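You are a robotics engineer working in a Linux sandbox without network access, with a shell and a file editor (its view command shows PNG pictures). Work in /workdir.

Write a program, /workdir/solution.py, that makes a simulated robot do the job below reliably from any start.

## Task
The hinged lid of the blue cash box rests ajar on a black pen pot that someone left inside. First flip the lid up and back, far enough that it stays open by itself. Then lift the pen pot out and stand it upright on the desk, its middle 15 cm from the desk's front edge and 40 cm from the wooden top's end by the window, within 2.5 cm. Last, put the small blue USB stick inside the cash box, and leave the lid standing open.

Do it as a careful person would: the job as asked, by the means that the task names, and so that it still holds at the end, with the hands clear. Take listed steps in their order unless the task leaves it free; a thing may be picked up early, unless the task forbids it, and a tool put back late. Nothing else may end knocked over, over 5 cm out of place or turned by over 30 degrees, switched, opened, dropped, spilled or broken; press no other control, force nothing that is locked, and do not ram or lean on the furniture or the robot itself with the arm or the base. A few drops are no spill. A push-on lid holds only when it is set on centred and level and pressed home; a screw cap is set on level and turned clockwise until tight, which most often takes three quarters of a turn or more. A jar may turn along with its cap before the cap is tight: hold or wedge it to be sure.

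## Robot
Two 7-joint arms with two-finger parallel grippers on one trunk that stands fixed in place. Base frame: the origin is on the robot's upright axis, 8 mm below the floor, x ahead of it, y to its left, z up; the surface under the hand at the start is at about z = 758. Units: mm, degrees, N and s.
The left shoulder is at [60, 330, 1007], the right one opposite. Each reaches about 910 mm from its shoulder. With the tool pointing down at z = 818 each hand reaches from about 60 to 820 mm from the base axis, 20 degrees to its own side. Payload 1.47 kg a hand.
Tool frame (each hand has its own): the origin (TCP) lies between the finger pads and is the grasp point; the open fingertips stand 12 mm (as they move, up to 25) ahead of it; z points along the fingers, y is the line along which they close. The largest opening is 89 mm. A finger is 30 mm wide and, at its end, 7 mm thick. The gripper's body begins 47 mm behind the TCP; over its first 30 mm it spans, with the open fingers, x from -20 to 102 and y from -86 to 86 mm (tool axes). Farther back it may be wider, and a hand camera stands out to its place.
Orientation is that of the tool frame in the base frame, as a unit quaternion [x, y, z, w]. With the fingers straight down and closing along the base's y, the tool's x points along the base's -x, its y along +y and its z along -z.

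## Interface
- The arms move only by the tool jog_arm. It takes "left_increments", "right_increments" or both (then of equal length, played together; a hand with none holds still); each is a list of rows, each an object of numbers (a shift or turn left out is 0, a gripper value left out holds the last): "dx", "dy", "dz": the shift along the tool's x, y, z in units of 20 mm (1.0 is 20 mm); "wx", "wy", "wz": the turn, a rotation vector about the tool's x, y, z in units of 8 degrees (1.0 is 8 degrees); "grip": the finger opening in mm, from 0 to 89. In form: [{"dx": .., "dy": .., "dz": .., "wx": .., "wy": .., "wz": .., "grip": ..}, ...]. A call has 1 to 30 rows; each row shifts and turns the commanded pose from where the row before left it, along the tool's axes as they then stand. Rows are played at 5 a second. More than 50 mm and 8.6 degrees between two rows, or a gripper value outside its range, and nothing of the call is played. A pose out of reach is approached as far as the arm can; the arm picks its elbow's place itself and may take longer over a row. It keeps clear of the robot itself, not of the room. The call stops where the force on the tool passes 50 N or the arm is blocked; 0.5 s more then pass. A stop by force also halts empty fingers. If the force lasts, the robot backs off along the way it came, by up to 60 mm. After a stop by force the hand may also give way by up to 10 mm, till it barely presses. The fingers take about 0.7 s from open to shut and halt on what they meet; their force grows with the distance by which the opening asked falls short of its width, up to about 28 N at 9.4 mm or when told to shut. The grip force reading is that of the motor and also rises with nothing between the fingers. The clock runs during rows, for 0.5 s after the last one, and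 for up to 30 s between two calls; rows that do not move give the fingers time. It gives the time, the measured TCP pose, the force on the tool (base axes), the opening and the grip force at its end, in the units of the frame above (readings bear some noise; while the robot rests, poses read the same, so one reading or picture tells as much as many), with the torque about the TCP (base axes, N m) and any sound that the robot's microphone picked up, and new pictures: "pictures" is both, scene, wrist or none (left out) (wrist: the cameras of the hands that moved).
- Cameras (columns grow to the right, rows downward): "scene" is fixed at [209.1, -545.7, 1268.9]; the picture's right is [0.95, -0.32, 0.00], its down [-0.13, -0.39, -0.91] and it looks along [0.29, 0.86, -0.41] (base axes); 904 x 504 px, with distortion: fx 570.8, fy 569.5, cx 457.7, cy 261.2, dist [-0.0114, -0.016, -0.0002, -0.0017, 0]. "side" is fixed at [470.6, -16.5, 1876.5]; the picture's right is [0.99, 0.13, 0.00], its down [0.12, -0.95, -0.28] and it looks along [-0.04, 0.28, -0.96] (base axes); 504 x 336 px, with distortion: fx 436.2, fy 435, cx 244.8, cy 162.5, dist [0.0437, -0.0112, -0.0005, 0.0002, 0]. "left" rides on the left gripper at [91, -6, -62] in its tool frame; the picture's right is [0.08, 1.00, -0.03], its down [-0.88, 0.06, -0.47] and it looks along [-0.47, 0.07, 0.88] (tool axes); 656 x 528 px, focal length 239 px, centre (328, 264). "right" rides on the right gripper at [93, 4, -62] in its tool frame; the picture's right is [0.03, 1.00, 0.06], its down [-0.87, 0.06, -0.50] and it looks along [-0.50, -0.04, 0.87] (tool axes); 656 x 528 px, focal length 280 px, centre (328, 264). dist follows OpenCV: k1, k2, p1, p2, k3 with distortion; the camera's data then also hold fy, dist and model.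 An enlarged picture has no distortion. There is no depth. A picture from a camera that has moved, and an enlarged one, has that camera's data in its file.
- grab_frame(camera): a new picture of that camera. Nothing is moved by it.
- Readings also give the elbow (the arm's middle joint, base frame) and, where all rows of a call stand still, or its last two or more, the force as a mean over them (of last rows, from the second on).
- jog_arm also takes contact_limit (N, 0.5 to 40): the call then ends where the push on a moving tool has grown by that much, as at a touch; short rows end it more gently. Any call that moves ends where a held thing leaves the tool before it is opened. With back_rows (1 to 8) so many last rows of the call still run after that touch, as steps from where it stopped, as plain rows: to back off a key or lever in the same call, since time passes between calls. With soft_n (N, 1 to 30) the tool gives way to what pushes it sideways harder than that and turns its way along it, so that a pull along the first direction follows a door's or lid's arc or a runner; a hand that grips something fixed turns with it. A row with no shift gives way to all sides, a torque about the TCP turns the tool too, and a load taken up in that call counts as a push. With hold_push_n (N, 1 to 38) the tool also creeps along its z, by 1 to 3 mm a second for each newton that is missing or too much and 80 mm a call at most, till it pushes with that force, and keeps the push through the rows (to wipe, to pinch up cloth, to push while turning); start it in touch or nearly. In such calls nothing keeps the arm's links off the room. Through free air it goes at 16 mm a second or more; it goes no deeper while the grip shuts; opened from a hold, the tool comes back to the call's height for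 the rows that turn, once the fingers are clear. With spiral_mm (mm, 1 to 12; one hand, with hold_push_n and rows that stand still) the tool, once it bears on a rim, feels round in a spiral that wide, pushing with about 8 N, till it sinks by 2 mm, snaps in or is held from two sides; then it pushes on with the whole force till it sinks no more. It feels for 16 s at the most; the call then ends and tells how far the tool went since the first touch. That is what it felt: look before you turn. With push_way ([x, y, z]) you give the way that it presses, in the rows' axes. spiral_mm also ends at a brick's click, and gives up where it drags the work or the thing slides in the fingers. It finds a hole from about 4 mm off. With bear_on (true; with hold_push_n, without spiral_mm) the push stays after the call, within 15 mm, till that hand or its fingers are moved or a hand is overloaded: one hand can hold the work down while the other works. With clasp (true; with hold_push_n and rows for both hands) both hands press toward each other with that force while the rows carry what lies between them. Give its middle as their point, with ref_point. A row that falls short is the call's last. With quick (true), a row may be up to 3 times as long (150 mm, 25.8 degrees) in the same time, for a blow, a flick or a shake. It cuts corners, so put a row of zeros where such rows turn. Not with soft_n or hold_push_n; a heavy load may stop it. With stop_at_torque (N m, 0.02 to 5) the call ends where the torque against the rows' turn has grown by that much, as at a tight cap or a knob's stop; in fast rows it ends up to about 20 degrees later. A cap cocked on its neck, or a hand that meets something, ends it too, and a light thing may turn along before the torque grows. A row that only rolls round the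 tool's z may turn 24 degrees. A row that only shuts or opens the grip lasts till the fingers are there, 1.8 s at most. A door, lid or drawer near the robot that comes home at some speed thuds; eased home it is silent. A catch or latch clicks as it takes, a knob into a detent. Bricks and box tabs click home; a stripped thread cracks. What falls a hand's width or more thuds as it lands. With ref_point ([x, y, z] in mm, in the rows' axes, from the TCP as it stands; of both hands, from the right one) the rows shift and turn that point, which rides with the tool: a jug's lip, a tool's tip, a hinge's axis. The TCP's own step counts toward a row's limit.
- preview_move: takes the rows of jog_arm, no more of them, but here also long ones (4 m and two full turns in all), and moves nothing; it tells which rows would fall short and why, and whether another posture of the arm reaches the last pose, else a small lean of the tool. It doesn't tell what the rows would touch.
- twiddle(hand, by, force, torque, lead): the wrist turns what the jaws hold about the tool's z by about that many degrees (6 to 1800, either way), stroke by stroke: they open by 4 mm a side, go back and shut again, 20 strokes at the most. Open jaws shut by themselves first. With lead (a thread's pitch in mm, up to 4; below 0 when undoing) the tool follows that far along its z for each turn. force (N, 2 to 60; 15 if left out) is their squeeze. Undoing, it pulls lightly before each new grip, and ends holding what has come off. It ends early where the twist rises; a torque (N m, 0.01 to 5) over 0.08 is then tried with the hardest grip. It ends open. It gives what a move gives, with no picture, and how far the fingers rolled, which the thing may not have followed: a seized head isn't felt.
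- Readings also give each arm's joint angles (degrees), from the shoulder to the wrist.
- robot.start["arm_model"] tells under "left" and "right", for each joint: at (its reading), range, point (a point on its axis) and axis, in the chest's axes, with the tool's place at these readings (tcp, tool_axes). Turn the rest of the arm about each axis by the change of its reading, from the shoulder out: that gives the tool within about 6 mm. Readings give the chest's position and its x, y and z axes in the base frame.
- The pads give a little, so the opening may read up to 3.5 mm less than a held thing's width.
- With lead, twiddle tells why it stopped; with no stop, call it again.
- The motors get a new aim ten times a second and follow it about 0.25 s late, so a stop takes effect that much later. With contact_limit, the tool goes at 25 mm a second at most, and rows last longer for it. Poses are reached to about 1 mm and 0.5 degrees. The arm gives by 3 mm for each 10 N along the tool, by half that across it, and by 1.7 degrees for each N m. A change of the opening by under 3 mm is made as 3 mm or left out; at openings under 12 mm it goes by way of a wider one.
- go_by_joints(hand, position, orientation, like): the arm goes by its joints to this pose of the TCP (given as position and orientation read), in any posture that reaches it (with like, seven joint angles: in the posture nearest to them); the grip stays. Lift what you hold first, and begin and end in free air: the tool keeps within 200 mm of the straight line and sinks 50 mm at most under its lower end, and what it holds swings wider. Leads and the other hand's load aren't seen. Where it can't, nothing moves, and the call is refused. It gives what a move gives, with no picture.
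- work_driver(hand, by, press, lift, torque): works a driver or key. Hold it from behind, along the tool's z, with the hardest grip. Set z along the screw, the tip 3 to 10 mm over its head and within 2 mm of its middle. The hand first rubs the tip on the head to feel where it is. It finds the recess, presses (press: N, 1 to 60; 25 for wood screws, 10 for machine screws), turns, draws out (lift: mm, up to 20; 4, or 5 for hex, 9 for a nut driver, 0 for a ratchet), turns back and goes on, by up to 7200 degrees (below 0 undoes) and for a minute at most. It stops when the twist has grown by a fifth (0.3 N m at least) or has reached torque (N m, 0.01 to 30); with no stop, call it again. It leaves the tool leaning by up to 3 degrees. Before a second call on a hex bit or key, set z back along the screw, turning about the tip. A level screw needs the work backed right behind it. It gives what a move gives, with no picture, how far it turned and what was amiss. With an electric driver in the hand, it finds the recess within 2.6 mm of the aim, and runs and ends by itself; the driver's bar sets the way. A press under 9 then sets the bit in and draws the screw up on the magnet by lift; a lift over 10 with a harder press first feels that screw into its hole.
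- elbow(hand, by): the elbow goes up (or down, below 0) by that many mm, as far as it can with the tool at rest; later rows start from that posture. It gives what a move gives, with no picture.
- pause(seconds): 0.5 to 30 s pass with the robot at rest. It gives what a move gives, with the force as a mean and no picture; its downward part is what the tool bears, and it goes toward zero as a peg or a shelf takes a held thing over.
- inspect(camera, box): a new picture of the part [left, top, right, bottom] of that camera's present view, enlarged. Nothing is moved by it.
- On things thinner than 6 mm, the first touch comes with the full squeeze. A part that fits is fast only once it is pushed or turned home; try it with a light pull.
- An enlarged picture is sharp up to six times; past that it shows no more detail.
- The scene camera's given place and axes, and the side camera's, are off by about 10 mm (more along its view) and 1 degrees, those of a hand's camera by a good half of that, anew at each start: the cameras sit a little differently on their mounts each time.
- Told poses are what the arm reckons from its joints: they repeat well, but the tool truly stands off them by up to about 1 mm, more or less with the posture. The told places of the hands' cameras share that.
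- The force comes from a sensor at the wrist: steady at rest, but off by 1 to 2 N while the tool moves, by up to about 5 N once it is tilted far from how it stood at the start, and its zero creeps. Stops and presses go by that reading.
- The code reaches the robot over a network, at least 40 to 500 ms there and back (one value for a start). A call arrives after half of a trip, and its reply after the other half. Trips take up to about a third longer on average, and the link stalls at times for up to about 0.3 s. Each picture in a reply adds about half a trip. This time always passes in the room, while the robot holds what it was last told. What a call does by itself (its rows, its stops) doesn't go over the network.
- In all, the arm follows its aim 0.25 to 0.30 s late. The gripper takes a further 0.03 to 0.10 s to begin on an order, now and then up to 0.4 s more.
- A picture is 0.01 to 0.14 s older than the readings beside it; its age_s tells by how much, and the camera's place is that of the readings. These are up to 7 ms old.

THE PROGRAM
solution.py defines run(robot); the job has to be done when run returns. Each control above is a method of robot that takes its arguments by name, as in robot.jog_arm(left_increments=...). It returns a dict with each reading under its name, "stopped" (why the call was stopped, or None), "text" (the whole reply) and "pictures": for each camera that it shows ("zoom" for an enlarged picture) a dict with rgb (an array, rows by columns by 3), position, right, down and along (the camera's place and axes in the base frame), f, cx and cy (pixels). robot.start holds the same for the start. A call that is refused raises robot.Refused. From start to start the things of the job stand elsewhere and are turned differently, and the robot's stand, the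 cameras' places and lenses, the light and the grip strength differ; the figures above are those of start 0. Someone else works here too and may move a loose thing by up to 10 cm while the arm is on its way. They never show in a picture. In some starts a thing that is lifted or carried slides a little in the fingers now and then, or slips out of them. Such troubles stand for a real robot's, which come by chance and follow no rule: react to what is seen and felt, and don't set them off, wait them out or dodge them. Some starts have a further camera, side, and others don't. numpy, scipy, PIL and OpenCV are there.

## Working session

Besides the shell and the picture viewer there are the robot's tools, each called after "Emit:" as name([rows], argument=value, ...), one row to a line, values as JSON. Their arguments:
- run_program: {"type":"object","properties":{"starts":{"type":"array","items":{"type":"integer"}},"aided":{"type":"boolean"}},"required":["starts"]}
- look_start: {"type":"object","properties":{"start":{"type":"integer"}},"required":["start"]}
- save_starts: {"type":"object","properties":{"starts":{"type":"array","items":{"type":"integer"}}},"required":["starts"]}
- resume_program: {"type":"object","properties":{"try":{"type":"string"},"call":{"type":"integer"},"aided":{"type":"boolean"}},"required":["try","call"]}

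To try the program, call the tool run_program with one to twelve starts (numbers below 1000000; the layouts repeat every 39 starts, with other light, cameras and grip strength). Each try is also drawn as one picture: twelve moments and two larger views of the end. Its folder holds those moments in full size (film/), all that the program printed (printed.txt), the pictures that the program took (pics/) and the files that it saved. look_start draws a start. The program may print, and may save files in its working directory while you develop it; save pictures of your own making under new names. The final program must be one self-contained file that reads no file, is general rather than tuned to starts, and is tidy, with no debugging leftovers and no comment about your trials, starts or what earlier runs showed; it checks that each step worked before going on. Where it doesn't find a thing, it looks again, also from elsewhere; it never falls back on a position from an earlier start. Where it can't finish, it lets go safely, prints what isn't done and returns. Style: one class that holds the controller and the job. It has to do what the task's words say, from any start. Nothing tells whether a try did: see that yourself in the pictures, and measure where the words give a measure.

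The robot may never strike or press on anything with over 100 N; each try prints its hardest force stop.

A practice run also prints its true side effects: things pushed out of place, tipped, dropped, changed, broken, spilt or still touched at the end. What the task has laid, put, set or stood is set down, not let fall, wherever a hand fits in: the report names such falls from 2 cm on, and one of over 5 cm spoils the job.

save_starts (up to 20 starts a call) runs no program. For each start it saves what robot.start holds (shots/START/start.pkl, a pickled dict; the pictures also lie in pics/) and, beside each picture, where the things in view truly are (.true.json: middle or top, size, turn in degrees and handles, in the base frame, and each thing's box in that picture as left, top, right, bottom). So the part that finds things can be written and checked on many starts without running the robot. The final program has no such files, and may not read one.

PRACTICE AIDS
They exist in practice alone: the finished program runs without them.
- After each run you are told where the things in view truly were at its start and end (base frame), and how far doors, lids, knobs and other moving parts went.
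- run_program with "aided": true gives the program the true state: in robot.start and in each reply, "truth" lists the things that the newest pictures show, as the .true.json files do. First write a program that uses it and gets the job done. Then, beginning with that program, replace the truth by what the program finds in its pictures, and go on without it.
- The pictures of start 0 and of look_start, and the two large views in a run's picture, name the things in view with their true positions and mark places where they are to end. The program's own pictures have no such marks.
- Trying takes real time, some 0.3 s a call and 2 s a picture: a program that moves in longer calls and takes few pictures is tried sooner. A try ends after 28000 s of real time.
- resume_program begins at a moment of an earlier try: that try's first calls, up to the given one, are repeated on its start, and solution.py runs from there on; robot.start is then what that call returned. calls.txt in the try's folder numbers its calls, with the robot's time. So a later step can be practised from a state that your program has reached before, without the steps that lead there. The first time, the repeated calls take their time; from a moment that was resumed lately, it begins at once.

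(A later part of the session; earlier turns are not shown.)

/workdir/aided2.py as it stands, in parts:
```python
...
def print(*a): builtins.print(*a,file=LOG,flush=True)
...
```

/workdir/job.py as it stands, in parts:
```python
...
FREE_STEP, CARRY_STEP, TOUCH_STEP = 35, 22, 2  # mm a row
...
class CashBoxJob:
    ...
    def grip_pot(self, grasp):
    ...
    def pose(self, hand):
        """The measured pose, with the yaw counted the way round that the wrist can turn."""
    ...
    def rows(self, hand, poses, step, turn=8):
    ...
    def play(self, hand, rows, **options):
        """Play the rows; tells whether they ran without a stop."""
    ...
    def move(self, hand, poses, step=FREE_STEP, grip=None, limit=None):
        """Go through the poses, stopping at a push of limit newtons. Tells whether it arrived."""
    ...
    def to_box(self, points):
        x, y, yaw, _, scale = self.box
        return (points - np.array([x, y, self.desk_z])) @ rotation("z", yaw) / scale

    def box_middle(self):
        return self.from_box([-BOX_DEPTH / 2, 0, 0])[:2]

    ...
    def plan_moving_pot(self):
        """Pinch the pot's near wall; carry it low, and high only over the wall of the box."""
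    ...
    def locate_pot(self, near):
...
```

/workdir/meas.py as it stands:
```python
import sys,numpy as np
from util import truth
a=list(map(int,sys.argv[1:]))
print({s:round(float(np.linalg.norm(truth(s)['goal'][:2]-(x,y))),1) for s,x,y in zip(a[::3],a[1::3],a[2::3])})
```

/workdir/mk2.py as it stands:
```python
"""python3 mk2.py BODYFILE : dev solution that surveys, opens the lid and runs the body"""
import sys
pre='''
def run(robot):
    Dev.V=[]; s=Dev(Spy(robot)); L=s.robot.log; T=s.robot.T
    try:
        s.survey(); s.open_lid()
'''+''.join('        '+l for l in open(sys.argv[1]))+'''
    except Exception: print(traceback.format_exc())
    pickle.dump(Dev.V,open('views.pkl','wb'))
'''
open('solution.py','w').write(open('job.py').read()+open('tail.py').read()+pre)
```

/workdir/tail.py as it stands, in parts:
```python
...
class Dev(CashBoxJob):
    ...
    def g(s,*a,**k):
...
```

Emit:
run_program(starts=[3922,3924,3925,3926,3927,3928,3929,3930,3931,3932,3933,3934], aided=false)

```text
start 3922: the program ran to its end; ended at 288 s after 160 calls; force stops 0; side effects: none; picture: runs/033_start3922/film.png
truly, at the start (base frame, mm): cash box lid middle [437.0, -69.0, 845.0], turned to 17.9 degrees (shut 0.0, open 105.0); pen pot middle [392.0, -69.0, 797.0], turned -89.0 degrees; left desk end top [532.0, 361.0, 742.0], turned -91.0 degrees; usb stick middle [493.0, -324.0, 747.0], turned 70.0 degrees; cash box top [429.0, -69.0, 746.0], turned -89.0 degrees; cash box key middle [323.0, -70.0, 775.0], turned to 0.0 degrees (shut 0.0, open 90.0); cash box middle [429.0, -69.0, 769.0], turned -89.0 degrees; invoice bottom sheet middle [638.0, -259.0, 742.0], its own corners [[528.0, -193.0, 742.0], [539.0, -340.0, 742.0],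 [748.0, -326.0, 742.0], [738.0, -178.0, 742.0]], 100% lying open; invoice top sheet middle [641.0, -255.0, 743.0], its own corners [[533.0, -186.0, 743.0], [540.0, -334.0, 743.0], [749.0, -325.0, 743.0], [743.0, -177.0, 743.0]], 100% lying open
truly, at the end (base frame, mm): cash box lid middle [559.0, -67.0, 876.0], turned to 105.0 degrees (shut 0.0, open 105.0); pen pot middle [413.0, 214.0, 793.0], turned 103.0 degrees; left desk end top [532.0, 361.0, 742.0], turned -91.0 degrees; usb stick middle [420.0, -91.0, 751.0], turned 91.0 degrees; cash box middle [429.0, -69.0, 769.0], turned -89.0 degrees; order form bottom sheet middle [632.0, -449.0, 742.0], its own corners [[531.0, -370.0, 742.0], [523.0, -518.0, 742.0], [732.0, -529.0, 742.0], [740.0, -381.0, 742.0]], 100% lying open; order form top sheet middle [635.0, -445.0, 743.0], its own corners [[536.0, -363.0, 743.0], [524.0, -511.0, 743.0], [733.0, -527.0, 743.0], [745.0, -380.0, 743.0]], 100% lying open; invoice bottom sheet middle [638.0, -259.0, 742.0], its own corners [[528.0, -193.0, 742.0], [539.0, -340.0, 742.0], [748.0, -326.0, 742.0], [738.0, -178.0, 742.0]], 100% lying open; invoice top sheet middle [641.0, -255.0, 743.0], its own corners [[533.0, -186.0, 743.0], [540.0, -334.0, 743.0], [749.0, -325.0, 743.0], [743.0, -177.0, 743.0]], 100% lying open
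truly, parts that move: cash box lid turns from 0 (shut) to 105 (open) degrees: 17.9 at the start, 17.9 to 105 on the way, 105 at the end; cash box key turns from 0 (shut) to 90 (open) degrees: 0 at the start, 0 to 0 on the way, 0 at the end; grey stapler lever turns from 0 (shut) to 10 (open) degrees: -0 at the start, -0 to -0 on the way, -0 at the end; desk lamp switch slides from 0 (shut) to 2 (open) mm: -0 at the start, -0 to -0 on the way, -0 at the end; top drawer slides from 0 (shut) to 350 (open) mm: 0 at the start, 0 to 0 on the way, 0 at the end
The right hand has shut on nothing.
The load has slipped out of the right hand.
Done: the lid stands open, the pen pot is on its place, the stick is in the box.

start 3924: the program ran to its end; ended at 187 s after 101 calls; force stops 0; side effects: none; picture: runs/033_start3924/film.png
truly, at the start (base frame, mm): cash box lid middle [421.0, -41.0, 860.0], turned to 16.5 degrees (shut 0.0, open 105.0); pen pot middle [383.0, -42.0, 812.0], turned -87.0 degrees; left desk end top [529.0, 399.0, 759.0], turned -91.0 degrees; usb stick middle [333.0, -491.0, 764.0], turned 108.0 degrees; cash box top [414.0, -41.0, 763.0], turned -88.0 degrees; cash box key middle [309.0, -45.0, 792.0], turned to 0.0 degrees (shut 0.0, open 90.0); cash box middle [414.0, -41.0, 786.0], turned -88.0 degrees
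truly, at the end (base frame, mm): cash box lid middle [544.0, -37.0, 893.0], turned to 105.0 degrees (shut 0.0, open 105.0); pen pot middle [407.0, 255.0, 808.0], turned -87.0 degrees; left desk end top [529.0, 399.0, 759.0], turned -91.0 degrees; usb stick middle [405.0, -61.0, 768.0], turned 92.0 degrees; cash box top [414.0, -41.0, 763.0], turned -88.0 degrees; order form bottom sheet middle [625.0, -412.0, 760.0], its own corners [[525.0, -332.0, 760.0], [516.0, -480.0, 760.0], [726.0, -492.0, 760.0], [734.0, -344.0, 760.0]], 100% lying open; order form top sheet middle [628.0, -408.0, 760.0], its own corners [[530.0, -325.0, 760.0], [517.0, -473.0, 760.0], [727.0, -490.0, 760.0], [739.0, -343.0, 760.0]], 100% lying open; cash box middle [414.0, -41.0, 786.0], turned -88.0 degrees; cash box key middle [309.0, -45.0, 792.0], turned to 0.0 degrees (shut 0.0, open 90.0); invoice bottom sheet middle [633.0, -222.0, 760.0], its own corners [[523.0, -155.0, 760.0], [533.0, -302.0, 760.0], [742.0, -289.0, 760.0], [733.0, -141.0, 760.0]], 100% lying open; invoice top sheet middle [636.0, -218.0, 760.0], its own corners [[528.0, -148.0, 760.0], [534.0, -296.0, 760.0], [744.0, -288.0, 760.0], [738.0, -140.0, 760.0]], 100% lying open
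truly, parts that move: cash box lid turns from 0 (shut) to 105 (open) degrees: 16.5 at the start, 16.5 to 105 on the way, 105 at the end; cash box key turns from 0 (shut) to 90 (open) degrees: 0 at the start, 0 to 0 on the way, 0 at the end; grey stapler lever turns from 0 (shut) to 10 (open) degrees: -0 at the start, -0 to -0 on the way, -0 at the end; grey stapler magazine turns from 0 (shut) to 6 (open) degrees: 0 at the start, 0 to 0 on the way, 0 at the end; grey stapler release button slides from 0 (shut) to 3 (open) mm: -0 at the start, -0 to -0 on the way, -0 at the end; letter scale tare button slides from 0 (shut) to 2 (open) mm: -0 at the start, -0 to -0 on the way, -0 at the end
Done: the lid stands open, the pen pot is on its place, the stick is in the box.

start 3925: the program ran to its end; ended at 242 s after 123 calls; force stops 0; side effects: none; picture: runs/033_start3925/film.png
truly, at the start (base frame, mm): cash box lid middle [452.0, -37.0, 848.0], turned to 11.4 degrees (shut 0.0, open 105.0); pen pot middle [413.0, -35.0, 804.0], turned -90.0 degrees; left desk end top [600.0, 398.0, 754.0], turned -96.0 degrees; usb stick middle [356.0, -339.0, 759.0], turned -86.0 degrees; cash box key middle [343.0, -30.0, 787.0], turned to 0.0 degrees (shut 0.0, open 90.0); cash box middle [448.0, -37.0, 781.0], turned -94.0 degrees
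truly, at the end (base frame, mm): cash box lid middle [578.0, -45.0, 888.0], turned to 105.0 degrees (shut 0.0, open 105.0); pen pot middle [468.0, 264.0, 800.0], turned -91.0 degrees; left desk end top [600.0, 398.0, 754.0], turned -96.0 degrees; usb stick middle [439.0, -55.0, 763.0], turned -94.0 degrees; order form bottom sheet middle [626.0, -418.0, 755.0], its own corners [[533.0, -330.0, 755.0], [512.0, -476.0, 755.0], [719.0, -506.0, 755.0], [740.0, -359.0, 755.0]], 100% lying open; order form top sheet middle [629.0, -414.0, 755.0], its own corners [[538.0, -323.0, 755.0], [513.0, -469.0, 755.0], [720.0, -505.0, 755.0], [745.0, -359.0, 755.0]], 100% lying open; cash box middle [448.0, -37.0, 781.0], turned -94.0 degrees; invoice bottom sheet middle [650.0, -229.0, 755.0], its own corners [[546.0, -153.0, 755.0], [543.0, -301.0, 755.0], [753.0, -305.0, 755.0], [756.0, -157.0, 755.0]], 100% lying open
truly, parts that move: cash box lid turns from 0 (shut) to 105 (open) degrees: 11.4 at the start, 11.4 to 105 on the way, 105 at the end; cash box key turns from 0 (shut) to 90 (open) degrees: 0 at the start, 0 to 0 on the way, 0 at the end; grey stapler lever turns from 0 (shut) to 10 (open) degrees: -0 at the start, -0 to -0 on the way, -0 at the end; grey stapler tray slides from 0 (shut) to 82 (open) mm: 0.2 at the start, 0.2 to 0.2 on the way, 0.2 at the end; drawer key turns from 0 (shut) to 90 (open) degrees: 0 at the start, 0 to 0 on the way, 0 at the end; top drawer slides from 0 (shut) to 350 (open) mm: 0 at the start, 0 to 0 on the way, 0 at the end
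The load has slipped out of the right hand.
Done: the lid stands open, the pen pot is on its place, the stick is in the box.

start 3926: the program ran to its end; ended at 275 s after 139 calls; force stops 0; side effects: none; picture: runs/033_start3926/film.png
truly, at the start (base frame, mm): cash box lid middle [461.0, 124.0, 852.0], turned to 14.3 degrees (shut 0.0, open 105.0); pen pot middle [423.0, 123.0, 806.0], turned -89.0 degrees; left desk end top [543.0, 562.0, 754.0], turned -87.0 degrees; usb stick middle [492.0, -367.0, 759.0], turned 155.0 degrees; cash box top [455.0, 124.0, 758.0], turned -89.0 degrees; cash box key middle [350.0, 122.0, 787.0], turned to 0.0 degrees (shut 0.0, open 90.0); cash box middle [455.0, 124.0, 781.0], turned -89.0 degrees
truly, at the end (base frame, mm): cash box lid middle [586.0, 126.0, 889.0], turned to 105.0 degrees (shut 0.0, open 105.0); pen pot middle [428.0, 413.0, 802.0], turned -94.0 degrees; left desk end top [543.0, 562.0, 754.0], turned -87.0 degrees; usb stick middle [447.0, 105.0, 763.0], turned -89.0 degrees; cash box top [456.0, 124.0, 759.0], turned -89.0 degrees; grey stapler lever middle [484.0, -543.0, 798.0], turned to -0.0 degrees (shut 0.0, open 10.0); grey stapler magazine middle [474.0, -539.0, 786.0], turned to 0.0 degrees (shut 0.0, open 6.0); grey stapler tray middle [488.0, -545.0, 781.0], slid to 0.2 (shut 0.0, open 82.0); grey stapler middle [477.0, -541.0, 770.0], turned -111.0 degrees; cash box key middle [350.0, 122.0, 787.0], turned to 0.0 degrees (shut 0.0, open 90.0); cash box middle [456.0, 124.0, 781.0], turned -89.0 degrees
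truly, parts that move: cash box lid turns from 0 (shut) to 105 (open) degrees: 14.3 at the start, 14.3 to 105 on the way, 105 at the end; cash box key turns from 0 (shut) to 90 (open) degrees: 0 at the start, 0 to 0 on the way, 0 at the end; grey stapler release button slides from 0 (shut) to 3 (open) mm: -0 at the start, -0 to -0 on the way, -0 at the end; grey stapler lever turns from 0 (shut) to 10 (open) degrees: -0 at the start, -0 to -0 on the way, -0 at the end; grey stapler magazine turns from 0 (shut) to 6 (open) degrees: 0 at the start, 0 to 0 on the way, 0 at the end; grey stapler tray slides from 0 (shut) to 82 (open) mm: 0.2 at the start, 0.2 to 0.2 on the way, 0.2 at the end; drawer key turns from 0 (shut) to 90 (open) degrees: 0 at the start, 0 to 0 on the way, 0 at the end; top drawer slides from 0 (shut) to 350 (open) mm: 0 at the start, 0 to 0 on the way, 0 at the end
The right hand has shut on nothing.
The load has slipped out of the right hand.
Done: the lid stands open, the pen pot is on its place, the stick is in the box.

start 3927: the program ran to its end; ended at 254 s after 123 calls; force stops 0; side effects: none; picture: runs/033_start3927/film.png
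truly, at the start (base frame, mm): cash box lid middle [486.0, 62.0, 859.0], turned to 19.4 degrees (shut 0.0, open 105.0); pen pot middle [439.0, 55.0, 812.0], turned -81.0 degrees; left desk end top [548.0, 508.0, 755.0], turned -86.0 degrees; usb stick middle [496.0, -362.0, 759.0], turned 41.0 degrees; cash box top [476.0, 61.0, 759.0], turned -81.0 degrees; cash box key middle [372.0, 45.0, 788.0], turned to 0.0 degrees (shut 0.0, open 90.0); cash box middle [476.0, 61.0, 781.0], turned -81.0 degrees
truly, at the end (base frame, mm): cash box lid middle [604.0, 81.0, 889.0], turned to 105.0 degrees (shut 0.0, open 105.0); pen pot middle [442.0, 352.0, 808.0], turned -80.0 degrees; left desk end top [548.0, 508.0, 755.0], turned -86.0 degrees; usb stick middle [471.0, 38.0, 763.0], turned 99.0 degrees; cash box top [476.0, 61.0, 759.0], turned -81.0 degrees; grey stapler lever middle [493.0, -573.0, 799.0], turned to -0.0 degrees (shut 0.0, open 10.0); grey stapler middle [487.0, -576.0, 771.0], turned -63.0 degrees; cash box middle [476.0, 61.0, 782.0], turned -81.0 degrees; cash box key middle [372.0, 45.0, 788.0], turned to 0.0 degrees (shut 0.0, open 90.0)
truly, parts that move: cash box lid turns from 0 (shut) to 105 (open) degrees: 19.4 at the start, 19.4 to 105 on the way, 105 at the end; cash box key turns from 0 (shut) to 90 (open) degrees: 0 at the start, 0 to 0 on the way, 0 at the end; grey stapler lever turns from 0 (shut) to 10 (open) degrees: -0 at the start, -0 to -0 on the way, -0 at the end; grey stapler tray slides from 0 (shut) to 82 (open) mm: 0.2 at the start, 0.2 to 0.2 on the way, 0.2 at the end; grey stapler magazine turns from 0 (shut) to 6 (open) degrees: 0 at the start, 0 to 0 on the way, 0 at the end; drawer key turns from 0 (shut)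 to 90 (open) degrees: 0 at the start, 0 to 0 on the way, 0 at the end; top drawer slides from 0 (shut) to 350 (open) mm: 0 at the start, 0 to 0 on the way, 0 at the end
The load has slipped out of the right hand.
Done: the lid stands open, the pen pot is on its place, the stick is in the box.

start 3928: the program ran to its end; ended at 187 s after 103 calls; force stops 0; side effects: none; picture: runs/033_start3928/film.png
truly, at the start (base frame, mm): cash box lid middle [507.0, -69.0, 852.0], turned to 17.5 degrees (shut 0.0, open 105.0); pen pot middle [463.0, -70.0, 805.0], turned -89.0 degrees; left desk end top [611.0, 373.0, 750.0], turned -91.0 degrees; usb stick middle [544.0, -503.0, 754.0], turned -124.0 degrees; cash box key middle [393.0, -70.0, 783.0], turned to 0.0 degrees (shut 0.0, open 90.0); cash box middle [498.0, -69.0, 776.0], turned -89.0 degrees
truly, at the end (base frame, mm): cash box lid middle [628.0, -68.0, 884.0], turned to 105.0 degrees (shut 0.0, open 105.0); pen pot middle [487.0, 231.0, 801.0], turned -88.0 degrees; left desk end top [611.0, 373.0, 750.0], turned -91.0 degrees; usb stick middle [490.0, -91.0, 758.0], turned -89.0 degrees; cash box top [498.0, -69.0, 754.0], turned -89.0 degrees; cash box key middle [393.0, -70.0, 783.0], turned to 0.0 degrees (shut 0.0, open 90.0); cash box middle [498.0, -69.0, 776.0], turned -89.0 degrees
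truly, parts that move: cash box lid turns from 0 (shut) to 105 (open) degrees: 17.5 at the start, 17.5 to 105 on the way, 105 at the end; cash box key turns from 0 (shut) to 90 (open) degrees: 0 at the start, 0 to 0 on the way, 0 at the end; grey stapler lever turns from 0 (shut) to 10 (open) degrees: -0 at the start, -0 to -0 on the way, -0 at the end; top drawer slides from 0 (shut) to 350 (open) mm: 0 at the start, 0 to 0 on the way, 0 at the end; grey stapler tray slides from 0 (shut) to 82 (open) mm: 0.2 at the start, 0.2 to 0.2 on the way, 0.2 at the end
Done: the lid stands open, the pen pot is on its place, the stick is in the box.

start 3929: the program ran to its end; ended at 182 s after 100 calls; force stops 0; side effects: none; picture: runs/033_start3929/film.png
truly, at the start (base frame, mm): cash box lid middle [407.0, -34.0, 843.0], turned to 16.7 degrees (shut 0.0, open 105.0); pen pot middle [365.0, -40.0, 796.0], turned -82.0 degrees; left desk end top [466.0, 424.0, 743.0], turned -84.0 degrees; usb stick middle [316.0, -435.0, 747.0], turned 38.0 degrees; cash box top [399.0, -35.0, 747.0], turned -82.0 degrees; cash box key middle [295.0, -50.0, 775.0], turned to 0.0 degrees (shut 0.0, open 90.0); cash box middle [399.0, -35.0, 769.0], turned -82.0 degrees; invoice bottom sheet middle [638.0, -182.0, 743.0], its own corners [[521.0, -127.0, 743.0], [547.0, -273.0, 743.0], [754.0, -236.0, 743.0], [728.0, -90.0, 743.0]], 100% lying open; invoice top sheet middle [640.0, -177.0, 743.0], its own corners [[526.0, -120.0, 743.0], [548.0, -266.0, 743.0], [755.0, -235.0, 743.0], [733.0, -88.0, 743.0]], 100% lying open
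truly, at the end (base frame, mm): cash box lid middle [528.0, -17.0, 877.0], turned to 105.0 degrees (shut 0.0, open 105.0); pen pot middle [362.0, 268.0, 792.0], turned -82.0 degrees; left desk end top [466.0, 424.0, 743.0], turned -84.0 degrees; usb stick middle [394.0, -56.0, 751.0], turned 98.0 degrees; cash box top [399.0, -35.0, 747.0], turned -82.0 degrees; order form bottom sheet middle [651.0, -371.0, 743.0], its own corners [[543.0, -303.0, 743.0], [551.0, -451.0, 743.0], [760.0, -439.0, 743.0], [752.0, -292.0, 743.0]], 100% lying open; order form top sheet middle [654.0, -367.0, 743.0], its own corners [[547.0, -296.0, 743.0], [551.0, -444.0, 743.0], [761.0, -438.0, 743.0], [757.0, -290.0, 743.0]], 100% lying open; cash box middle [399.0, -35.0, 769.0], turned -82.0 degrees; cash box key middle [295.0, -50.0, 776.0], turned to 0.0 degrees (shut 0.0, open 90.0)
truly, parts that move: cash box lid turns from 0 (shut) to 105 (open) degrees: 16.7 at the start, 16.7 to 105 on the way, 105 at the end; cash box key turns from 0 (shut) to 90 (open) degrees: 0 at the start, 0 to 0 on the way, 0 at the end; drawer key turns from 0 (shut) to 90 (open) degrees: 0 at the start, 0 to 0 on the way, 0 at the end; desk lamp switch slides from 0 (shut) to 2 (open) mm: -0 at the start, -0 to -0 on the way, -0 at the end; top drawer slides from 0 (shut) to 350 (open) mm: 0 at the start, 0 to 0 on the way, 0 at the end; grey stapler lever turns from 0 (shut) to 10 (open) degrees: -0 at the start, -0 to -0 on the way, -0 at the end; grey stapler tray slides from 0 (shut) to 82 (open) mm: 0.2 at the start, 0.2 to 0.2 on the way, 0.2 at the end; grey stapler release button slides from 0 (shut) to 3 (open) mm: -0 at the start, -0 to -0 on the way, -0 at the end
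Done: the lid stands open, the pen pot is on its place, the stick is in the box.

start 3930: the program ran to its end; ended at 238 s after 123 calls; force stops 0; side effects: none; picture: runs/033_start3930/film.png
truly, at the start (base frame, mm): cash box lid middle [441.0, 23.0, 841.0], turned to 15.8 degrees (shut 0.0, open 105.0); pen pot middle [399.0, 27.0, 795.0], turned -95.0 degrees; left desk end top [584.0, 463.0, 741.0], turned -96.0 degrees; usb stick middle [327.0, -423.0, 746.0], turned 42.0 degrees; cash box key middle [329.0, 36.0, 774.0], turned to 0.0 degrees (shut 0.0, open 90.0); cash box middle [434.0, 24.0, 768.0], turned -97.0 degrees
truly, at the end (base frame, mm): cash box lid middle [563.0, 9.0, 875.0], turned to 105.0 degrees (shut 0.0, open 105.0); pen pot middle [449.0, 331.0, 791.0], turned -94.0 degrees; left desk end top [584.0, 463.0, 741.0], turned -96.0 degrees; usb stick middle [423.0, 4.0, 750.0], turned 84.0 degrees; grey stapler lever middle [361.0, -615.0, 785.0], turned to -0.0 degrees (shut 0.0, open 10.0); order form bottom sheet middle [601.0, -353.0, 741.0], its own corners [[509.0, -264.0, 741.0], [486.0, -410.0, 741.0], [693.0, -442.0, 741.0], [716.0, -296.0, 741.0]], 100% lying open; order form top sheet middle [604.0, -349.0, 742.0], its own corners [[514.0, -258.0, 742.0], [488.0, -403.0, 742.0], [695.0, -441.0, 742.0], [721.0, -295.0, 742.0]], 100% lying open; grey stapler middle [353.0, -614.0, 757.0], turned -99.0 degrees; delivery note middle [587.0, -549.0, 741.0], its own corners [[484.0, -472.0, 741.0], [481.0, -620.0, 741.0], [691.0, -625.0, 741.0], [694.0, -477.0, 741.0]], 100% lying open; cash box middle [434.0, 24.0, 768.0], turned -97.0 degrees
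truly, parts that move: cash box lid turns from 0 (shut) to 105 (open) degrees: 15.8 at the start, 15.8 to 105 on the way, 105 at the end; cash box key turns from 0 (shut) to 90 (open) degrees: 0 at the start, 0 to 0 on the way, 0 at the end; grey stapler lever turns from 0 (shut) to 10 (open) degrees: -0 at the start, -0 to -0 on the way, -0 at the end; grey stapler magazine turns from 0 (shut) to 6 (open) degrees: 0 at the start, 0 to 0 on the way, 0 at the end; grey stapler tray slides from 0 (shut) to 82 (open) mm: 0.2 at the start, 0.2 to 0.2 on the way, 0.2 at the end; top drawer slides from 0 (shut) to 350 (open) mm: 0 at the start, 0 to 0 on the way, 0 at the end; grey stapler release button slides from 0 (shut) to 3 (open) mm: -0 at the start, -0 to -0 on the way, -0 at the end; letter scale tare button slides from 0 (shut) to 2 (open) mm: -0 at the start, -0 to -0 on the way, -0 at the end
The load has slipped out of the right hand.
Done: the lid stands open, the pen pot is on its place, the stick is in the box.

start 3931: the program ran to its end; ended at 257 s after 121 calls; force stops 0; side effects: none; picture: runs/033_start3931/film.png
truly, at the start (base frame, mm): cash box lid middle [430.0, 64.0, 848.0], turned to 19.0 degrees (shut 0.0, open 105.0); pen pot middle [383.0, 69.0, 800.0], turned -96.0 degrees; left desk end top [563.0, 501.0, 744.0], turned -94.0 degrees; usb stick middle [296.0, -262.0, 748.0], turned -114.0 degrees; cash box top [421.0, 65.0, 748.0], turned -96.0 degrees; cash box key middle [316.0, 75.0, 776.0], turned to 0.0 degrees (shut 0.0, open 90.0); cash box middle [421.0, 65.0, 770.0], turned -96.0 degrees
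truly, at the end (base frame, mm): cash box lid middle [550.0, 52.0, 878.0], turned to 105.0 degrees (shut 0.0, open 105.0); pen pot middle [434.0, 363.0, 796.0], turned -96.0 degrees; left desk end top [563.0, 501.0, 744.0], turned -94.0 degrees; usb stick middle [409.0, 46.0, 752.0], turned -96.0 degrees; cash box top [421.0, 65.0, 748.0], turned -96.0 degrees; grey stapler lever middle [372.0, -610.0, 787.0], turned to -0.0 degrees (shut 0.0, open 10.0); order form bottom sheet middle [607.0, -314.0, 744.0], its own corners [[512.0, -228.0, 744.0], [494.0, -375.0, 744.0], [702.0, -400.0, 744.0], [720.0, -253.0, 744.0]], 100% lying open; order form top sheet middle [610.0, -310.0, 744.0], its own corners [[517.0, -222.0, 744.0], [495.0, -368.0, 744.0], [703.0, -399.0, 744.0], [725.0, -253.0, 744.0]], 100% lying open; grey stapler middle [365.0, -608.0, 760.0], turned -103.0 degrees; delivery note middle [599.0, -510.0, 744.0], its own corners [[494.0, -437.0, 744.0], [495.0, -585.0, 744.0], [705.0, -583.0, 744.0], [704.0, -435.0, 744.0]], 100% lying open; cash box key middle [316.0, 76.0, 777.0], turned to 0.0 degrees (shut 0.0, open 90.0); cash box middle [421.0, 65.0, 770.0], turned -96.0 degrees
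truly, parts that move: cash box lid turns from 0 (shut) to 105 (open) degrees: 19 at the start, 19 to 105 on the way, 105 at the end; cash box key turns from 0 (shut) to 90 (open) degrees: 0 at the start, 0 to 0 on the way, 0 at the end; grey stapler lever turns from 0 (shut) to 10 (open) degrees: -0 at the start, -0 to -0 on the way, -0 at the end; grey stapler magazine turns from 0 (shut) to 6 (open) degrees: 0 at the start, 0 to 0 on the way, 0 at the end; grey stapler tray slides from 0 (shut) to 82 (open) mm: 0.2 at the start, 0.2 to 0.2 on the way, 0.2 at the end; grey stapler release button slides from 0 (shut) to 3 (open) mm: -0 at the start, -0 to -0 on the way, -0 at the end
The right hand has shut on nothing.
Done: the lid stands open, the pen pot is on its place, the stick is in the box.

start 3932: the program ran to its end; ended at 185 s after 102 calls; force stops 0; side effects: none; picture: runs/033_start3932/film.png
truly, at the start (base frame, mm): cash box lid middle [491.0, 122.0, 858.0], turned to 18.4 degrees (shut 0.0, open 105.0); pen pot middle [443.0, 120.0, 811.0], turned -88.0 degrees; left desk end top [570.0, 573.0, 755.0], turned -87.0 degrees; usb stick middle [478.0, -227.0, 759.0], turned 136.0 degrees; cash box key middle [376.0, 117.0, 788.0], turned to 0.0 degrees (shut 0.0, open 90.0); cash box middle [481.0, 121.0, 781.0], turned -88.0 degrees
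truly, at the end (base frame, mm): cash box lid middle [611.0, 127.0, 889.0], turned to 105.0 degrees (shut 0.0, open 105.0); pen pot middle [455.0, 421.0, 807.0], turned -84.0 degrees; left desk end top [570.0, 573.0, 755.0], turned -87.0 degrees; usb stick middle [474.0, 102.0, 763.0], turned 93.0 degrees; cash box top [481.0, 121.0, 759.0], turned -88.0 degrees; grey stapler lever middle [498.0, -607.0, 799.0], turned to -0.0 degrees (shut 0.0, open 10.0); grey stapler middle [492.0, -611.0, 771.0], turned -60.0 degrees; cash box key middle [376.0, 117.0, 788.0], turned to 0.0 degrees (shut 0.0, open 90.0); cash box middle [481.0, 121.0, 782.0], turned -88.0 degrees
truly, parts that move: cash box lid turns from 0 (shut) to 105 (open) degrees: 18.4 at the start, 18.4 to 105 on the way, 105 at the end; cash box key turns from 0 (shut) to 90 (open) degrees: 0 at the start, 0 to 0 on the way, 0 at the end; grey stapler lever turns from 0 (shut) to 10 (open) degrees: -0 at the start, -0 to -0 on the way, -0 at the end; grey stapler magazine turns from 0 (shut) to 6 (open) degrees: 0 at the start, 0 to 0 on the way, 0 at the end; grey stapler tray slides from 0 (shut) to 82 (open) mm: 0.2 at the start, 0.2 to 0.2 on the way, 0.2 at the end; top drawer slides from 0 (shut) to 350 (open) mm: 0 at the start, 0 to 0 on the way, 0 at the end
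Done: the lid stands open, the pen pot is on its place, the stick is in the box.

start 3933: the program ran to its end; ended at 183 s after 100 calls; force stops 0; side effects: none; picture: runs/033_start3933/film.png
truly, at the start (base frame, mm): cash box lid middle [478.0, -15.0, 850.0], turned to 13.2 degrees (shut 0.0, open 105.0); pen pot middle [442.0, -24.0, 805.0], turned -76.0 degrees; left desk end top [528.0, 434.0, 754.0], turned -83.0 degrees; usb stick middle [453.0, -444.0, 759.0], turned -54.0 degrees; cash box top [473.0, -16.0, 758.0], turned -76.0 degrees; cash box key middle [370.0, -42.0, 787.0], turned to 0.0 degrees (shut 0.0, open 90.0)
truly, at the end (base frame, mm): cash box lid middle [599.0, 16.0, 888.0], turned to 105.0 degrees (shut 0.0, open 105.0); pen pot middle [427.0, 275.0, 801.0], turned -76.0 degrees; left desk end top [528.0, 434.0, 754.0], turned -83.0 degrees; usb stick middle [468.0, -40.0, 763.0], turned -76.0 degrees; cash box top [473.0, -16.0, 758.0], turned -76.0 degrees; cash box middle [473.0, -16.0, 781.0], turned -76.0 degrees; cash box key middle [370.0, -42.0, 787.0], turned to 0.0 degrees (shut 0.0, open 90.0); grey stapler lever middle [487.0, -693.0, 798.0], turned to -0.0 degrees (shut 0.0, open 10.0)
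truly, parts that move: cash box lid turns from 0 (shut) to 105 (open) degrees: 13.2 at the start, 13.2 to 105 on the way, 105 at the end; cash box key turns from 0 (shut) to 90 (open) degrees: 0 at the start, 0 to 0 on the way, 0 at the end; grey stapler lever turns from 0 (shut) to 10 (open) degrees: -0 at the start, -0 to -0 on the way, -0 at the end; grey stapler tray slides from 0 (shut) to 82 (open) mm: 0.2 at the start, 0.2 to 0.2 on the way, 0.2 at the end; grey stapler magazine turns from 0 (shut) to 6 (open) degrees: 0 at the start, 0 to 0 on the way, 0 at the end; drawer key turns from 0 (shut) to 90 (open) degrees: 0 at the start, 0 to 0 on the way, 0 at the end; desk lamp switch slides from 0 (shut) to 2 (open) mm: -0 at the start, -0 to -0 on the way, -0 at the end; top drawer slides from 0 (shut) to 350 (open) mm: 0 at the start, 0 to 0 on the way, 0 at the end
Done: the lid stands open, the pen pot is on its place, the stick is in the box.

start 3934: the program ran to its end; ended at 226 s after 102 calls; force stops 0; side effects: none; picture: runs/033_start3934/film.png
truly, at the start (base frame, mm): cash box lid middle [488.0, -95.0, 849.0], turned to 10.9 degrees (shut 0.0, open 105.0); pen pot middle [449.0, -97.0, 806.0], turned -89.0 degrees; left desk end top [594.0, 334.0, 756.0], turned -91.0 degrees; usb stick middle [374.0, -284.0, 761.0], turned 161.0 degrees; cash box top [485.0, -96.0, 760.0], turned -86.0 degrees; cash box key middle [379.0, -102.0, 789.0], turned to 0.0 degrees (shut 0.0, open 90.0)
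truly, at the end (base frame, mm): cash box lid middle [614.0, -88.0, 890.0], turned to 105.0 degrees (shut 0.0, open 105.0); pen pot middle [472.0, 191.0, 802.0], turned -89.0 degrees; left desk end top [594.0, 334.0, 756.0], turned -91.0 degrees; usb stick middle [477.0, -116.0, 765.0], turned -86.0 degrees; cash box top [485.0, -96.0, 760.0], turned -86.0 degrees; cash box middle [485.0, -96.0, 783.0], turned -86.0 degrees; cash box key middle [380.0, -102.0, 789.0], turned to 0.0 degrees (shut 0.0, open 90.0)
truly, parts that move: cash box lid turns from 0 (shut) to 105 (open) degrees: 10.9 at the start, 10.9 to 105 on the way, 105 at the end; cash box key turns from 0 (shut) to 90 (open) degrees: 0 at the start, 0 to 0 on the way, 0 at the end; drawer key turns from 0 (shut) to 90 (open) degrees: 0 at the start, 0 to 0 on the way, 0 at the end; desk lamp switch slides from 0 (shut) to 2 (open) mm: -0 at the start, -0 to -0 on the way, -0 at the end; top drawer slides from 0 (shut) to 350 (open) mm: 0 at the start, 0 to 0 on the way, 0 at the end
Done: the lid stands open, the pen pot is on its place, the stick is in the box.
```

```bash
cd /workdir && python3 meas.py 3922 413 214 3924 407 255 3925 468 264 3926 428 413 3927 442 352 3928 487 231 3929 362 268 3930 449 331 3931 434 363 3932 455 421 3933 427 275 3934 472 191; sed -n '40,100p' runs/033_start3922/calls.txt | awk '{printf "%s:%s:%s ", $1,$2,substr($4,1,4)}'; ls runs/033_start3922/pics | grep png | tr '\n' ' '; ls runs/033_start3922/film
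```

```text
{3922: 4.7, 3924: 0.5, 3925: 2.9, 3926: 4.2, 3927: 4.0, 3928: 2.4, 3929: 1.7, 3930: 0.8, 3931: 1.2, 3932: 3.0, 3933: 0.6, 3934: 1.0}
40:77.5:jog_ 41:77.6:grab 42:80.5:jog_ 43:81.7:jog_ 44:81.8:grab 45:84.7:jog_ 46:85.9:jog_ 47:86.0:grab 48:88.8:jog_ 49:90.0:jog_ 50:90.0:grab 51:93.3:jog_ 52:94.7:jog_ 53:97.8:jog_ 54:99.2:jog_ 55:103.6:jog_ 56:104.8:jog_ 57:106.0:jog_ 58:107.1:jog_ 59:108.7:jog_ 60:111.7:jog_ 61:113.7:jog_ 62:113.7:grab 63:116.6:jog_ 64:117.8:jog_ 65:117.8:grab 66:122.3:jog_ 67:123.5:jog_ 68:123.5:grab 69:125.9:jog_ 70:127.1:jog_ 71:127.2:grab 72:128.3:prev 73:132.9:jog_ 74:133.7:jog_ 75:136.9:jog_ 76:138.6:jog_ 77:145.2:jog_ 78:147.3:jog_ 79:149.7:jog_ 80:150.9:jog_ 81:152.5:jog_ 82:158.1:jog_ 83:159.3:jog_ 84:159.3:grab 85:162.2:jog_ 86:163.3:jog_ 87:163.4:grab 88:166.2:jog_ 89:167.8:jog_ 90:169.0:jog_ 91:169.1:grab 92:171.9:jog_ 93:173.1:jog_ 94:173.1:grab 95:175.3:prev 96:177.3:jog_ 97:178.6:jog_ 98:181.7:jog_ 99:183.5:jog_ 100:184.3:jog_ 000_left.png 000_right.png 000_scene.png 000_side.png 005_right.png 008_right.png 012_right.png 017_right.png 022_left.png 027_left.png 031_left.png 034_left.png 052_left.png 055_left.png 059_left.png 063_left.png 078_left.png 082_left.png 085_left.png 089_left.png 105_left.png 108_left.png 113_right.png 116_right.png 129_right.png 132_right.png 136_right.png 139_right.png 154_right.png 157_right.png 173_right.png 177_right.png 180_right.png 183_right.png 188_left.png 191_left.png 00_0s.png
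01_20s.png
02_39s.png
03_67s.png
04_85s.png
05_104s.png
06_118s.png
07_145s.png
08_177s.png
09_213s.png
10_252s.png
11_288s.png
```

View /workdir/runs/033_start3922/film.png

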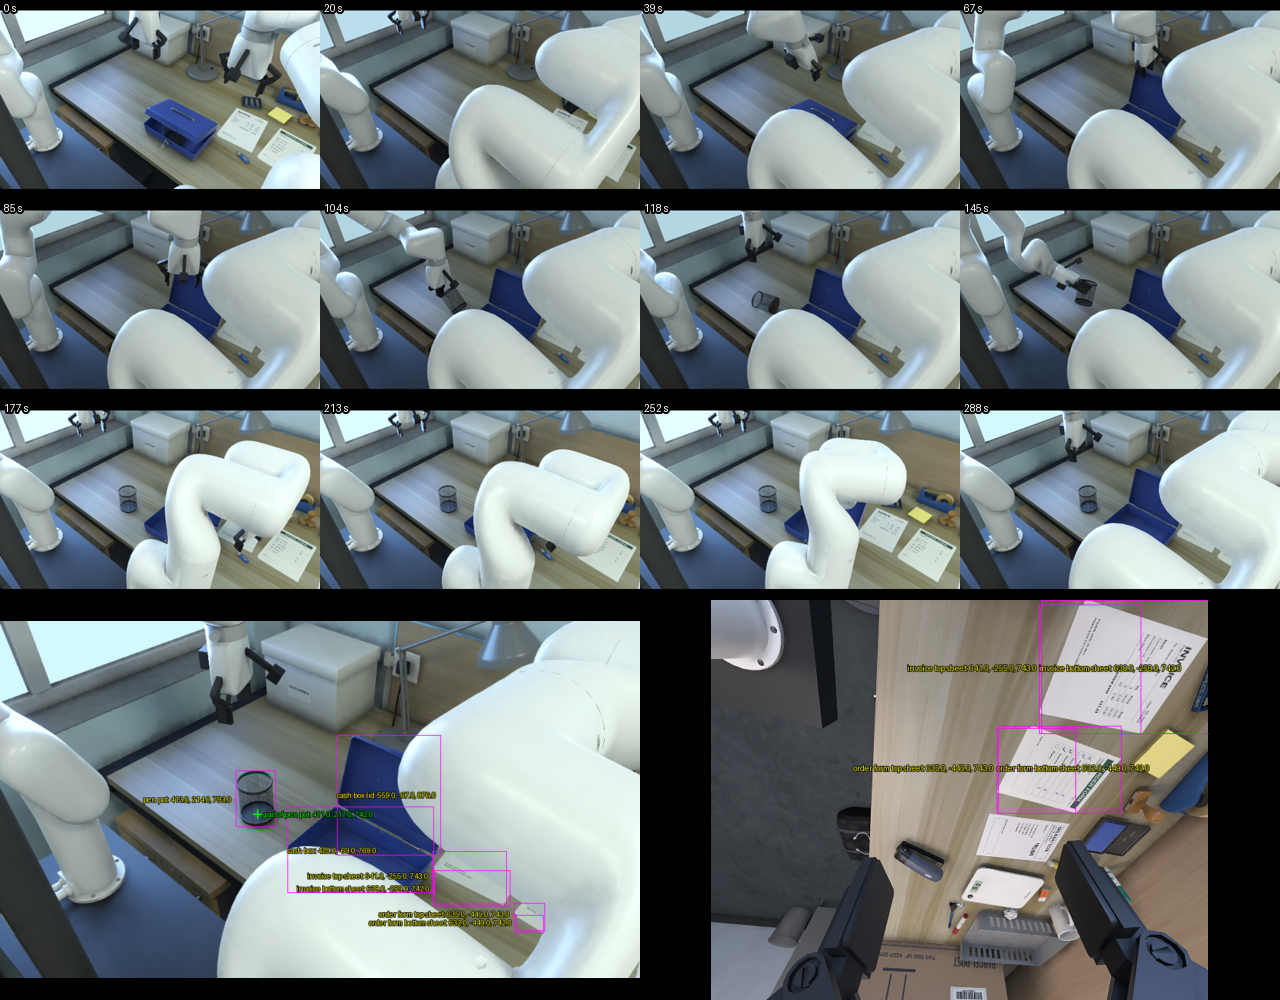

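```bash
cd /workdir && python3 -c "
import cv2; im=cv2.imread('runs/033_start3922/film/05_104s.png'); h,w=im.shape[:2]; print(h,w); cv2.imwrite('viz/t.png',cv2.resize(im[int(h*.2):int(h*.7),int(w*.25):int(w*.7)],None,fx=2,fy=2,interpolation=cv2.INTER_CUBIC))"
cat > b6.txt <<'E'
h='left'
def show(t): s.robot.grab_frame(camera=h); u=T['pen pot']; print(t,s.robot.n,s.to_box(np.array(u['centre'])).round(),u['tilt'],'tcp',s.to_box(s.pose(h)[:3]).round(),s.state['left_gripper_width'],s.state['left_ft_force'],s.state['left_torque'],s.state['stopped'])
s.locate_pot(s.box_middle()); print(s.pot, T['pen pot']['size'], s.desk_z, s.box); g=s.plan_moving_pot(); print(s.to_box(np.array(g.way)[:,:3])[:,1:].round().T)
s.grip_pot(g); show('gripped'); print(s.move(h,g.way[:-1],CARRY_STEP)); show('carried')
E
python3 mk2.py b6.txt
```

```text
400 640
```

View /workdir/viz/t.png

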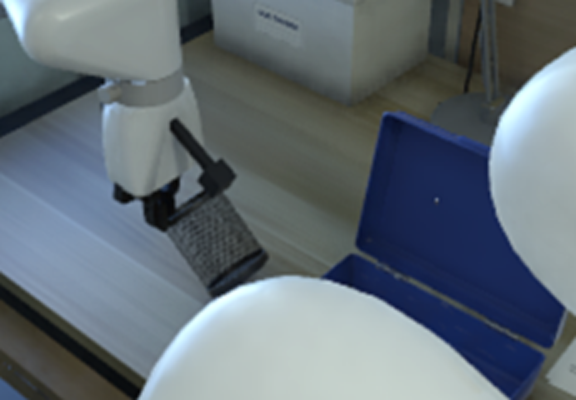

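Emit:
run_program(starts=[3922], aided=true)

```text
start 3922: the program ran to its end; ended at 102 s after 57 calls; force stops 0; side effects: pen pot is still touched; picture: runs/034_start3922/film.png
truly, at the start (base frame, mm): cash box lid middle [437.0, -69.0, 845.0], turned to 17.9 degrees (shut 0.0, open 105.0); pen pot middle [392.0, -69.0, 797.0], turned -89.0 degrees; left desk end top [532.0, 361.0, 742.0], turned -91.0 degrees; usb stick middle [493.0, -324.0, 747.0], turned 70.0 degrees; cash box top [429.0, -69.0, 746.0], turned -89.0 degrees; cash box key middle [323.0, -70.0, 775.0], turned to 0.0 degrees (shut 0.0, open 90.0); cash box middle [429.0, -69.0, 769.0], turned -89.0 degrees; invoice bottom sheet middle [638.0, -259.0, 742.0], its own corners [[528.0, -193.0, 742.0], [539.0, -340.0, 742.0], [748.0, -326.0, 742.0], [738.0, -178.0, 742.0]], 100% lying open; invoice top sheet middle [641.0, -255.0, 743.0], its own corners [[533.0, -186.0, 743.0], [540.0, -334.0, 743.0], [749.0, -325.0, 743.0], [743.0, -177.0, 743.0]], 100% lying open
truly, at the end (base frame, mm): cash box lid middle [559.0, -67.0, 876.0], turned to 105.0 degrees (shut 0.0, open 105.0); pen pot middle [409.0, 218.0, 818.0], turned -88.0 degrees; left desk end top [532.0, 361.0, 742.0], turned -91.0 degrees; usb stick middle [493.0, -324.0, 747.0], turned 70.0 degrees; cash box middle [429.0, -69.0, 769.0], turned -89.0 degrees; order form bottom sheet middle [632.0, -449.0, 742.0], its own corners [[531.0, -370.0, 742.0], [523.0, -518.0, 742.0], [732.0, -529.0, 742.0], [740.0, -381.0, 742.0]], 100% lying open; order form top sheet middle [635.0, -445.0, 743.0], its own corners [[536.0, -363.0, 743.0], [524.0, -511.0, 743.0], [733.0, -527.0, 743.0], [745.0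, -380.0, 743.0]], 100% lying open; top drawer middle [424.0, 406.0, 489.0], slid to 0.0 (shut 0.0, open 350.0)
truly, parts that move: cash box lid turns from 0 (shut) to 105 (open) degrees: 17.9 at the start, 17.9 to 105 on the way, 105 at the end; cash box key turns from 0 (shut) to 90 (open) degrees: 0 at the start, 0 to 0 on the way, 0 at the end; desk lamp switch slides from 0 (shut) to 2 (open) mm: -0 at the start, -0 to -0 on the way, -0 at the end; top drawer slides from 0 (shut) to 350 (open) mm: 0 at the start, 0 to 0 on the way, 0 at the end
namespace(place=array([393.8, -68.9]), radius=np.float64(40.0), standing=True, height=np.float64(101.5)) [79.0, 79.0, 102.0] 741.957352571586 [515.3 -67.7   0.8 105.6   1. ]
[[  1.  21.  41.  62.  82. 103. 123. 144. 164. 185. 205. 226. 246. 267. 287. 287.]
 [122. 122. 140. 170. 172. 172. 172. 172. 172. 171. 142. 122. 122. 122. 122.  98.]]
gripped 55 [-122.    0.   55.] 0 tcp [-158.    1.  103.] 6.7 [-0.1, 0.0, 0.3] [-0.02, 0.0, 0.0] None
True
carried 57 [-102.  287.   76.] 0 tcp [-138.  287.  124.] 6.7 [-0.2, -0.1, -1.1] [0.01, 0.02, -0.01] None
```

```bash
cd /workdir && cat > b6.txt <<'E'
h='left'
def show(t):
    s.robot.grab_frame(camera=h); u=T['pen pot']; print(t,s.robot.n,s.to_box(np.array(u['centre'])).round(),u['tilt'],'tcp',s.to_box(s.pose(h)[:3]).round(),s.state['left_gripper_width'],s.state['left_ft_force'],s.state['left_torque'],s.state['stopped'])
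show('now')
if s.to_box(s.pose(h)[:3])[1]<100:
    s.pot=SimpleNamespace(place=np.array([393.8,-68.9]),radius=40.,height=101.5,standing=True); g=s.plan_moving_pot(); rows=s.rows(h,g.way[:-1],CARRY_STEP)
    for i in range(0,len(rows),2): s.play(h,rows[i:i+2]); show(i)
E
python3 mk.py runs/034_start3922 b6.txt
```

```text
(no output)
```

Emit:
resume_program(try="033_start3922", call=55, aided=true)

```text
start 3922: the program ran to its end; ended at 104 s after 1 calls; force stops 0; side effects: pen pot tipped; pen pot is still touched; picture: runs/035_start3922/film.png
truly, at the start (base frame, mm): cash box lid middle [437.0, -69.0, 845.0], turned to 17.9 degrees (shut 0.0, open 105.0); pen pot middle [392.0, -69.0, 797.0], turned -89.0 degrees; left desk end top [532.0, 361.0, 742.0], turned -91.0 degrees; usb stick middle [493.0, -324.0, 747.0], turned 70.0 degrees; cash box top [429.0, -69.0, 746.0], turned -89.0 degrees; cash box key middle [323.0, -70.0, 775.0], turned to 0.0 degrees (shut 0.0, open 90.0); cash box middle [429.0, -69.0, 769.0], turned -89.0 degrees; invoice bottom sheet middle [638.0, -259.0, 742.0], its own corners [[528.0, -193.0, 742.0], [539.0, -340.0, 742.0], [748.0, -326.0, 742.0], [738.0, -178.0, 742.0]], 100% lying open; invoice top sheet middle [641.0, -255.0, 743.0], its own corners [[533.0, -186.0, 743.0], [540.0, -334.0, 743.0], [749.0, -325.0, 743.0], [743.0, -177.0, 743.0]], 100% lying open
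truly, at the end (base frame, mm): cash box lid middle [559.0, -67.0, 876.0], turned to 105.0 degrees (shut 0.0, open 105.0); pen pot middle [414.0, 178.0, 808.0], turned -88.0 degrees; left desk end top [532.0, 361.0, 742.0], turned -91.0 degrees; usb stick middle [493.0, -324.0, 747.0], turned 70.0 degrees; cash box middle [429.0, -69.0, 769.0], turned -89.0 degrees; top drawer middle [424.0, 406.0, 489.0], slid to 0.0 (shut 0.0, open 350.0); order form bottom sheet middle [632.0, -449.0, 742.0], its own corners [[531.0, -370.0, 742.0], [523.0, -518.0, 742.0], [732.0, -529.0, 742.0], [740.0, -381.0, 742.0]], 100% lying open; order form top sheet middle [635.0, -445.0, 743.0], its own corners [[536.0, -363.0, 743.0], [524.0, -511.0, 743.0], [733.0, -527.0, 743.0], [745.0, -380.0, 743.0]], 100% lying open; grey stapler lever middle [399.0, -763.0, 786.0], turned to -0.0 degrees (shut 0.0, open 10.0)
truly, parts that move: cash box lid turns from 0 (shut) to 105 (open) degrees: 17.9 at the start, 17.9 to 105 on the way, 105 at the end; cash box key turns from 0 (shut) to 90 (open) degrees: 0 at the start, 0 to 0 on the way, 0 at the end; drawer key turns from 0 (shut) to 90 (open) degrees: 0 at the start, 0 to 0 on the way, 0 at the end; desk lamp switch slides from 0 (shut) to 2 (open) mm: -0 at the start, -0 to -0 on the way, -0 at the end; top drawer slides from 0 (shut) to 350 (open) mm: 0 at the start, 0 to 0 on the way, 0 at the end; grey stapler lever turns from 0 (shut) to 10 (open) degrees: -0 at the start, -0 to -0 on the way, -0 at the end
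now 1 [-98. 246.  66.] 43 tcp [-137.  287.  119.] 5.8 [-0.1, -0.2, -0.9] [0.08, 0.04, -0.02] None
```

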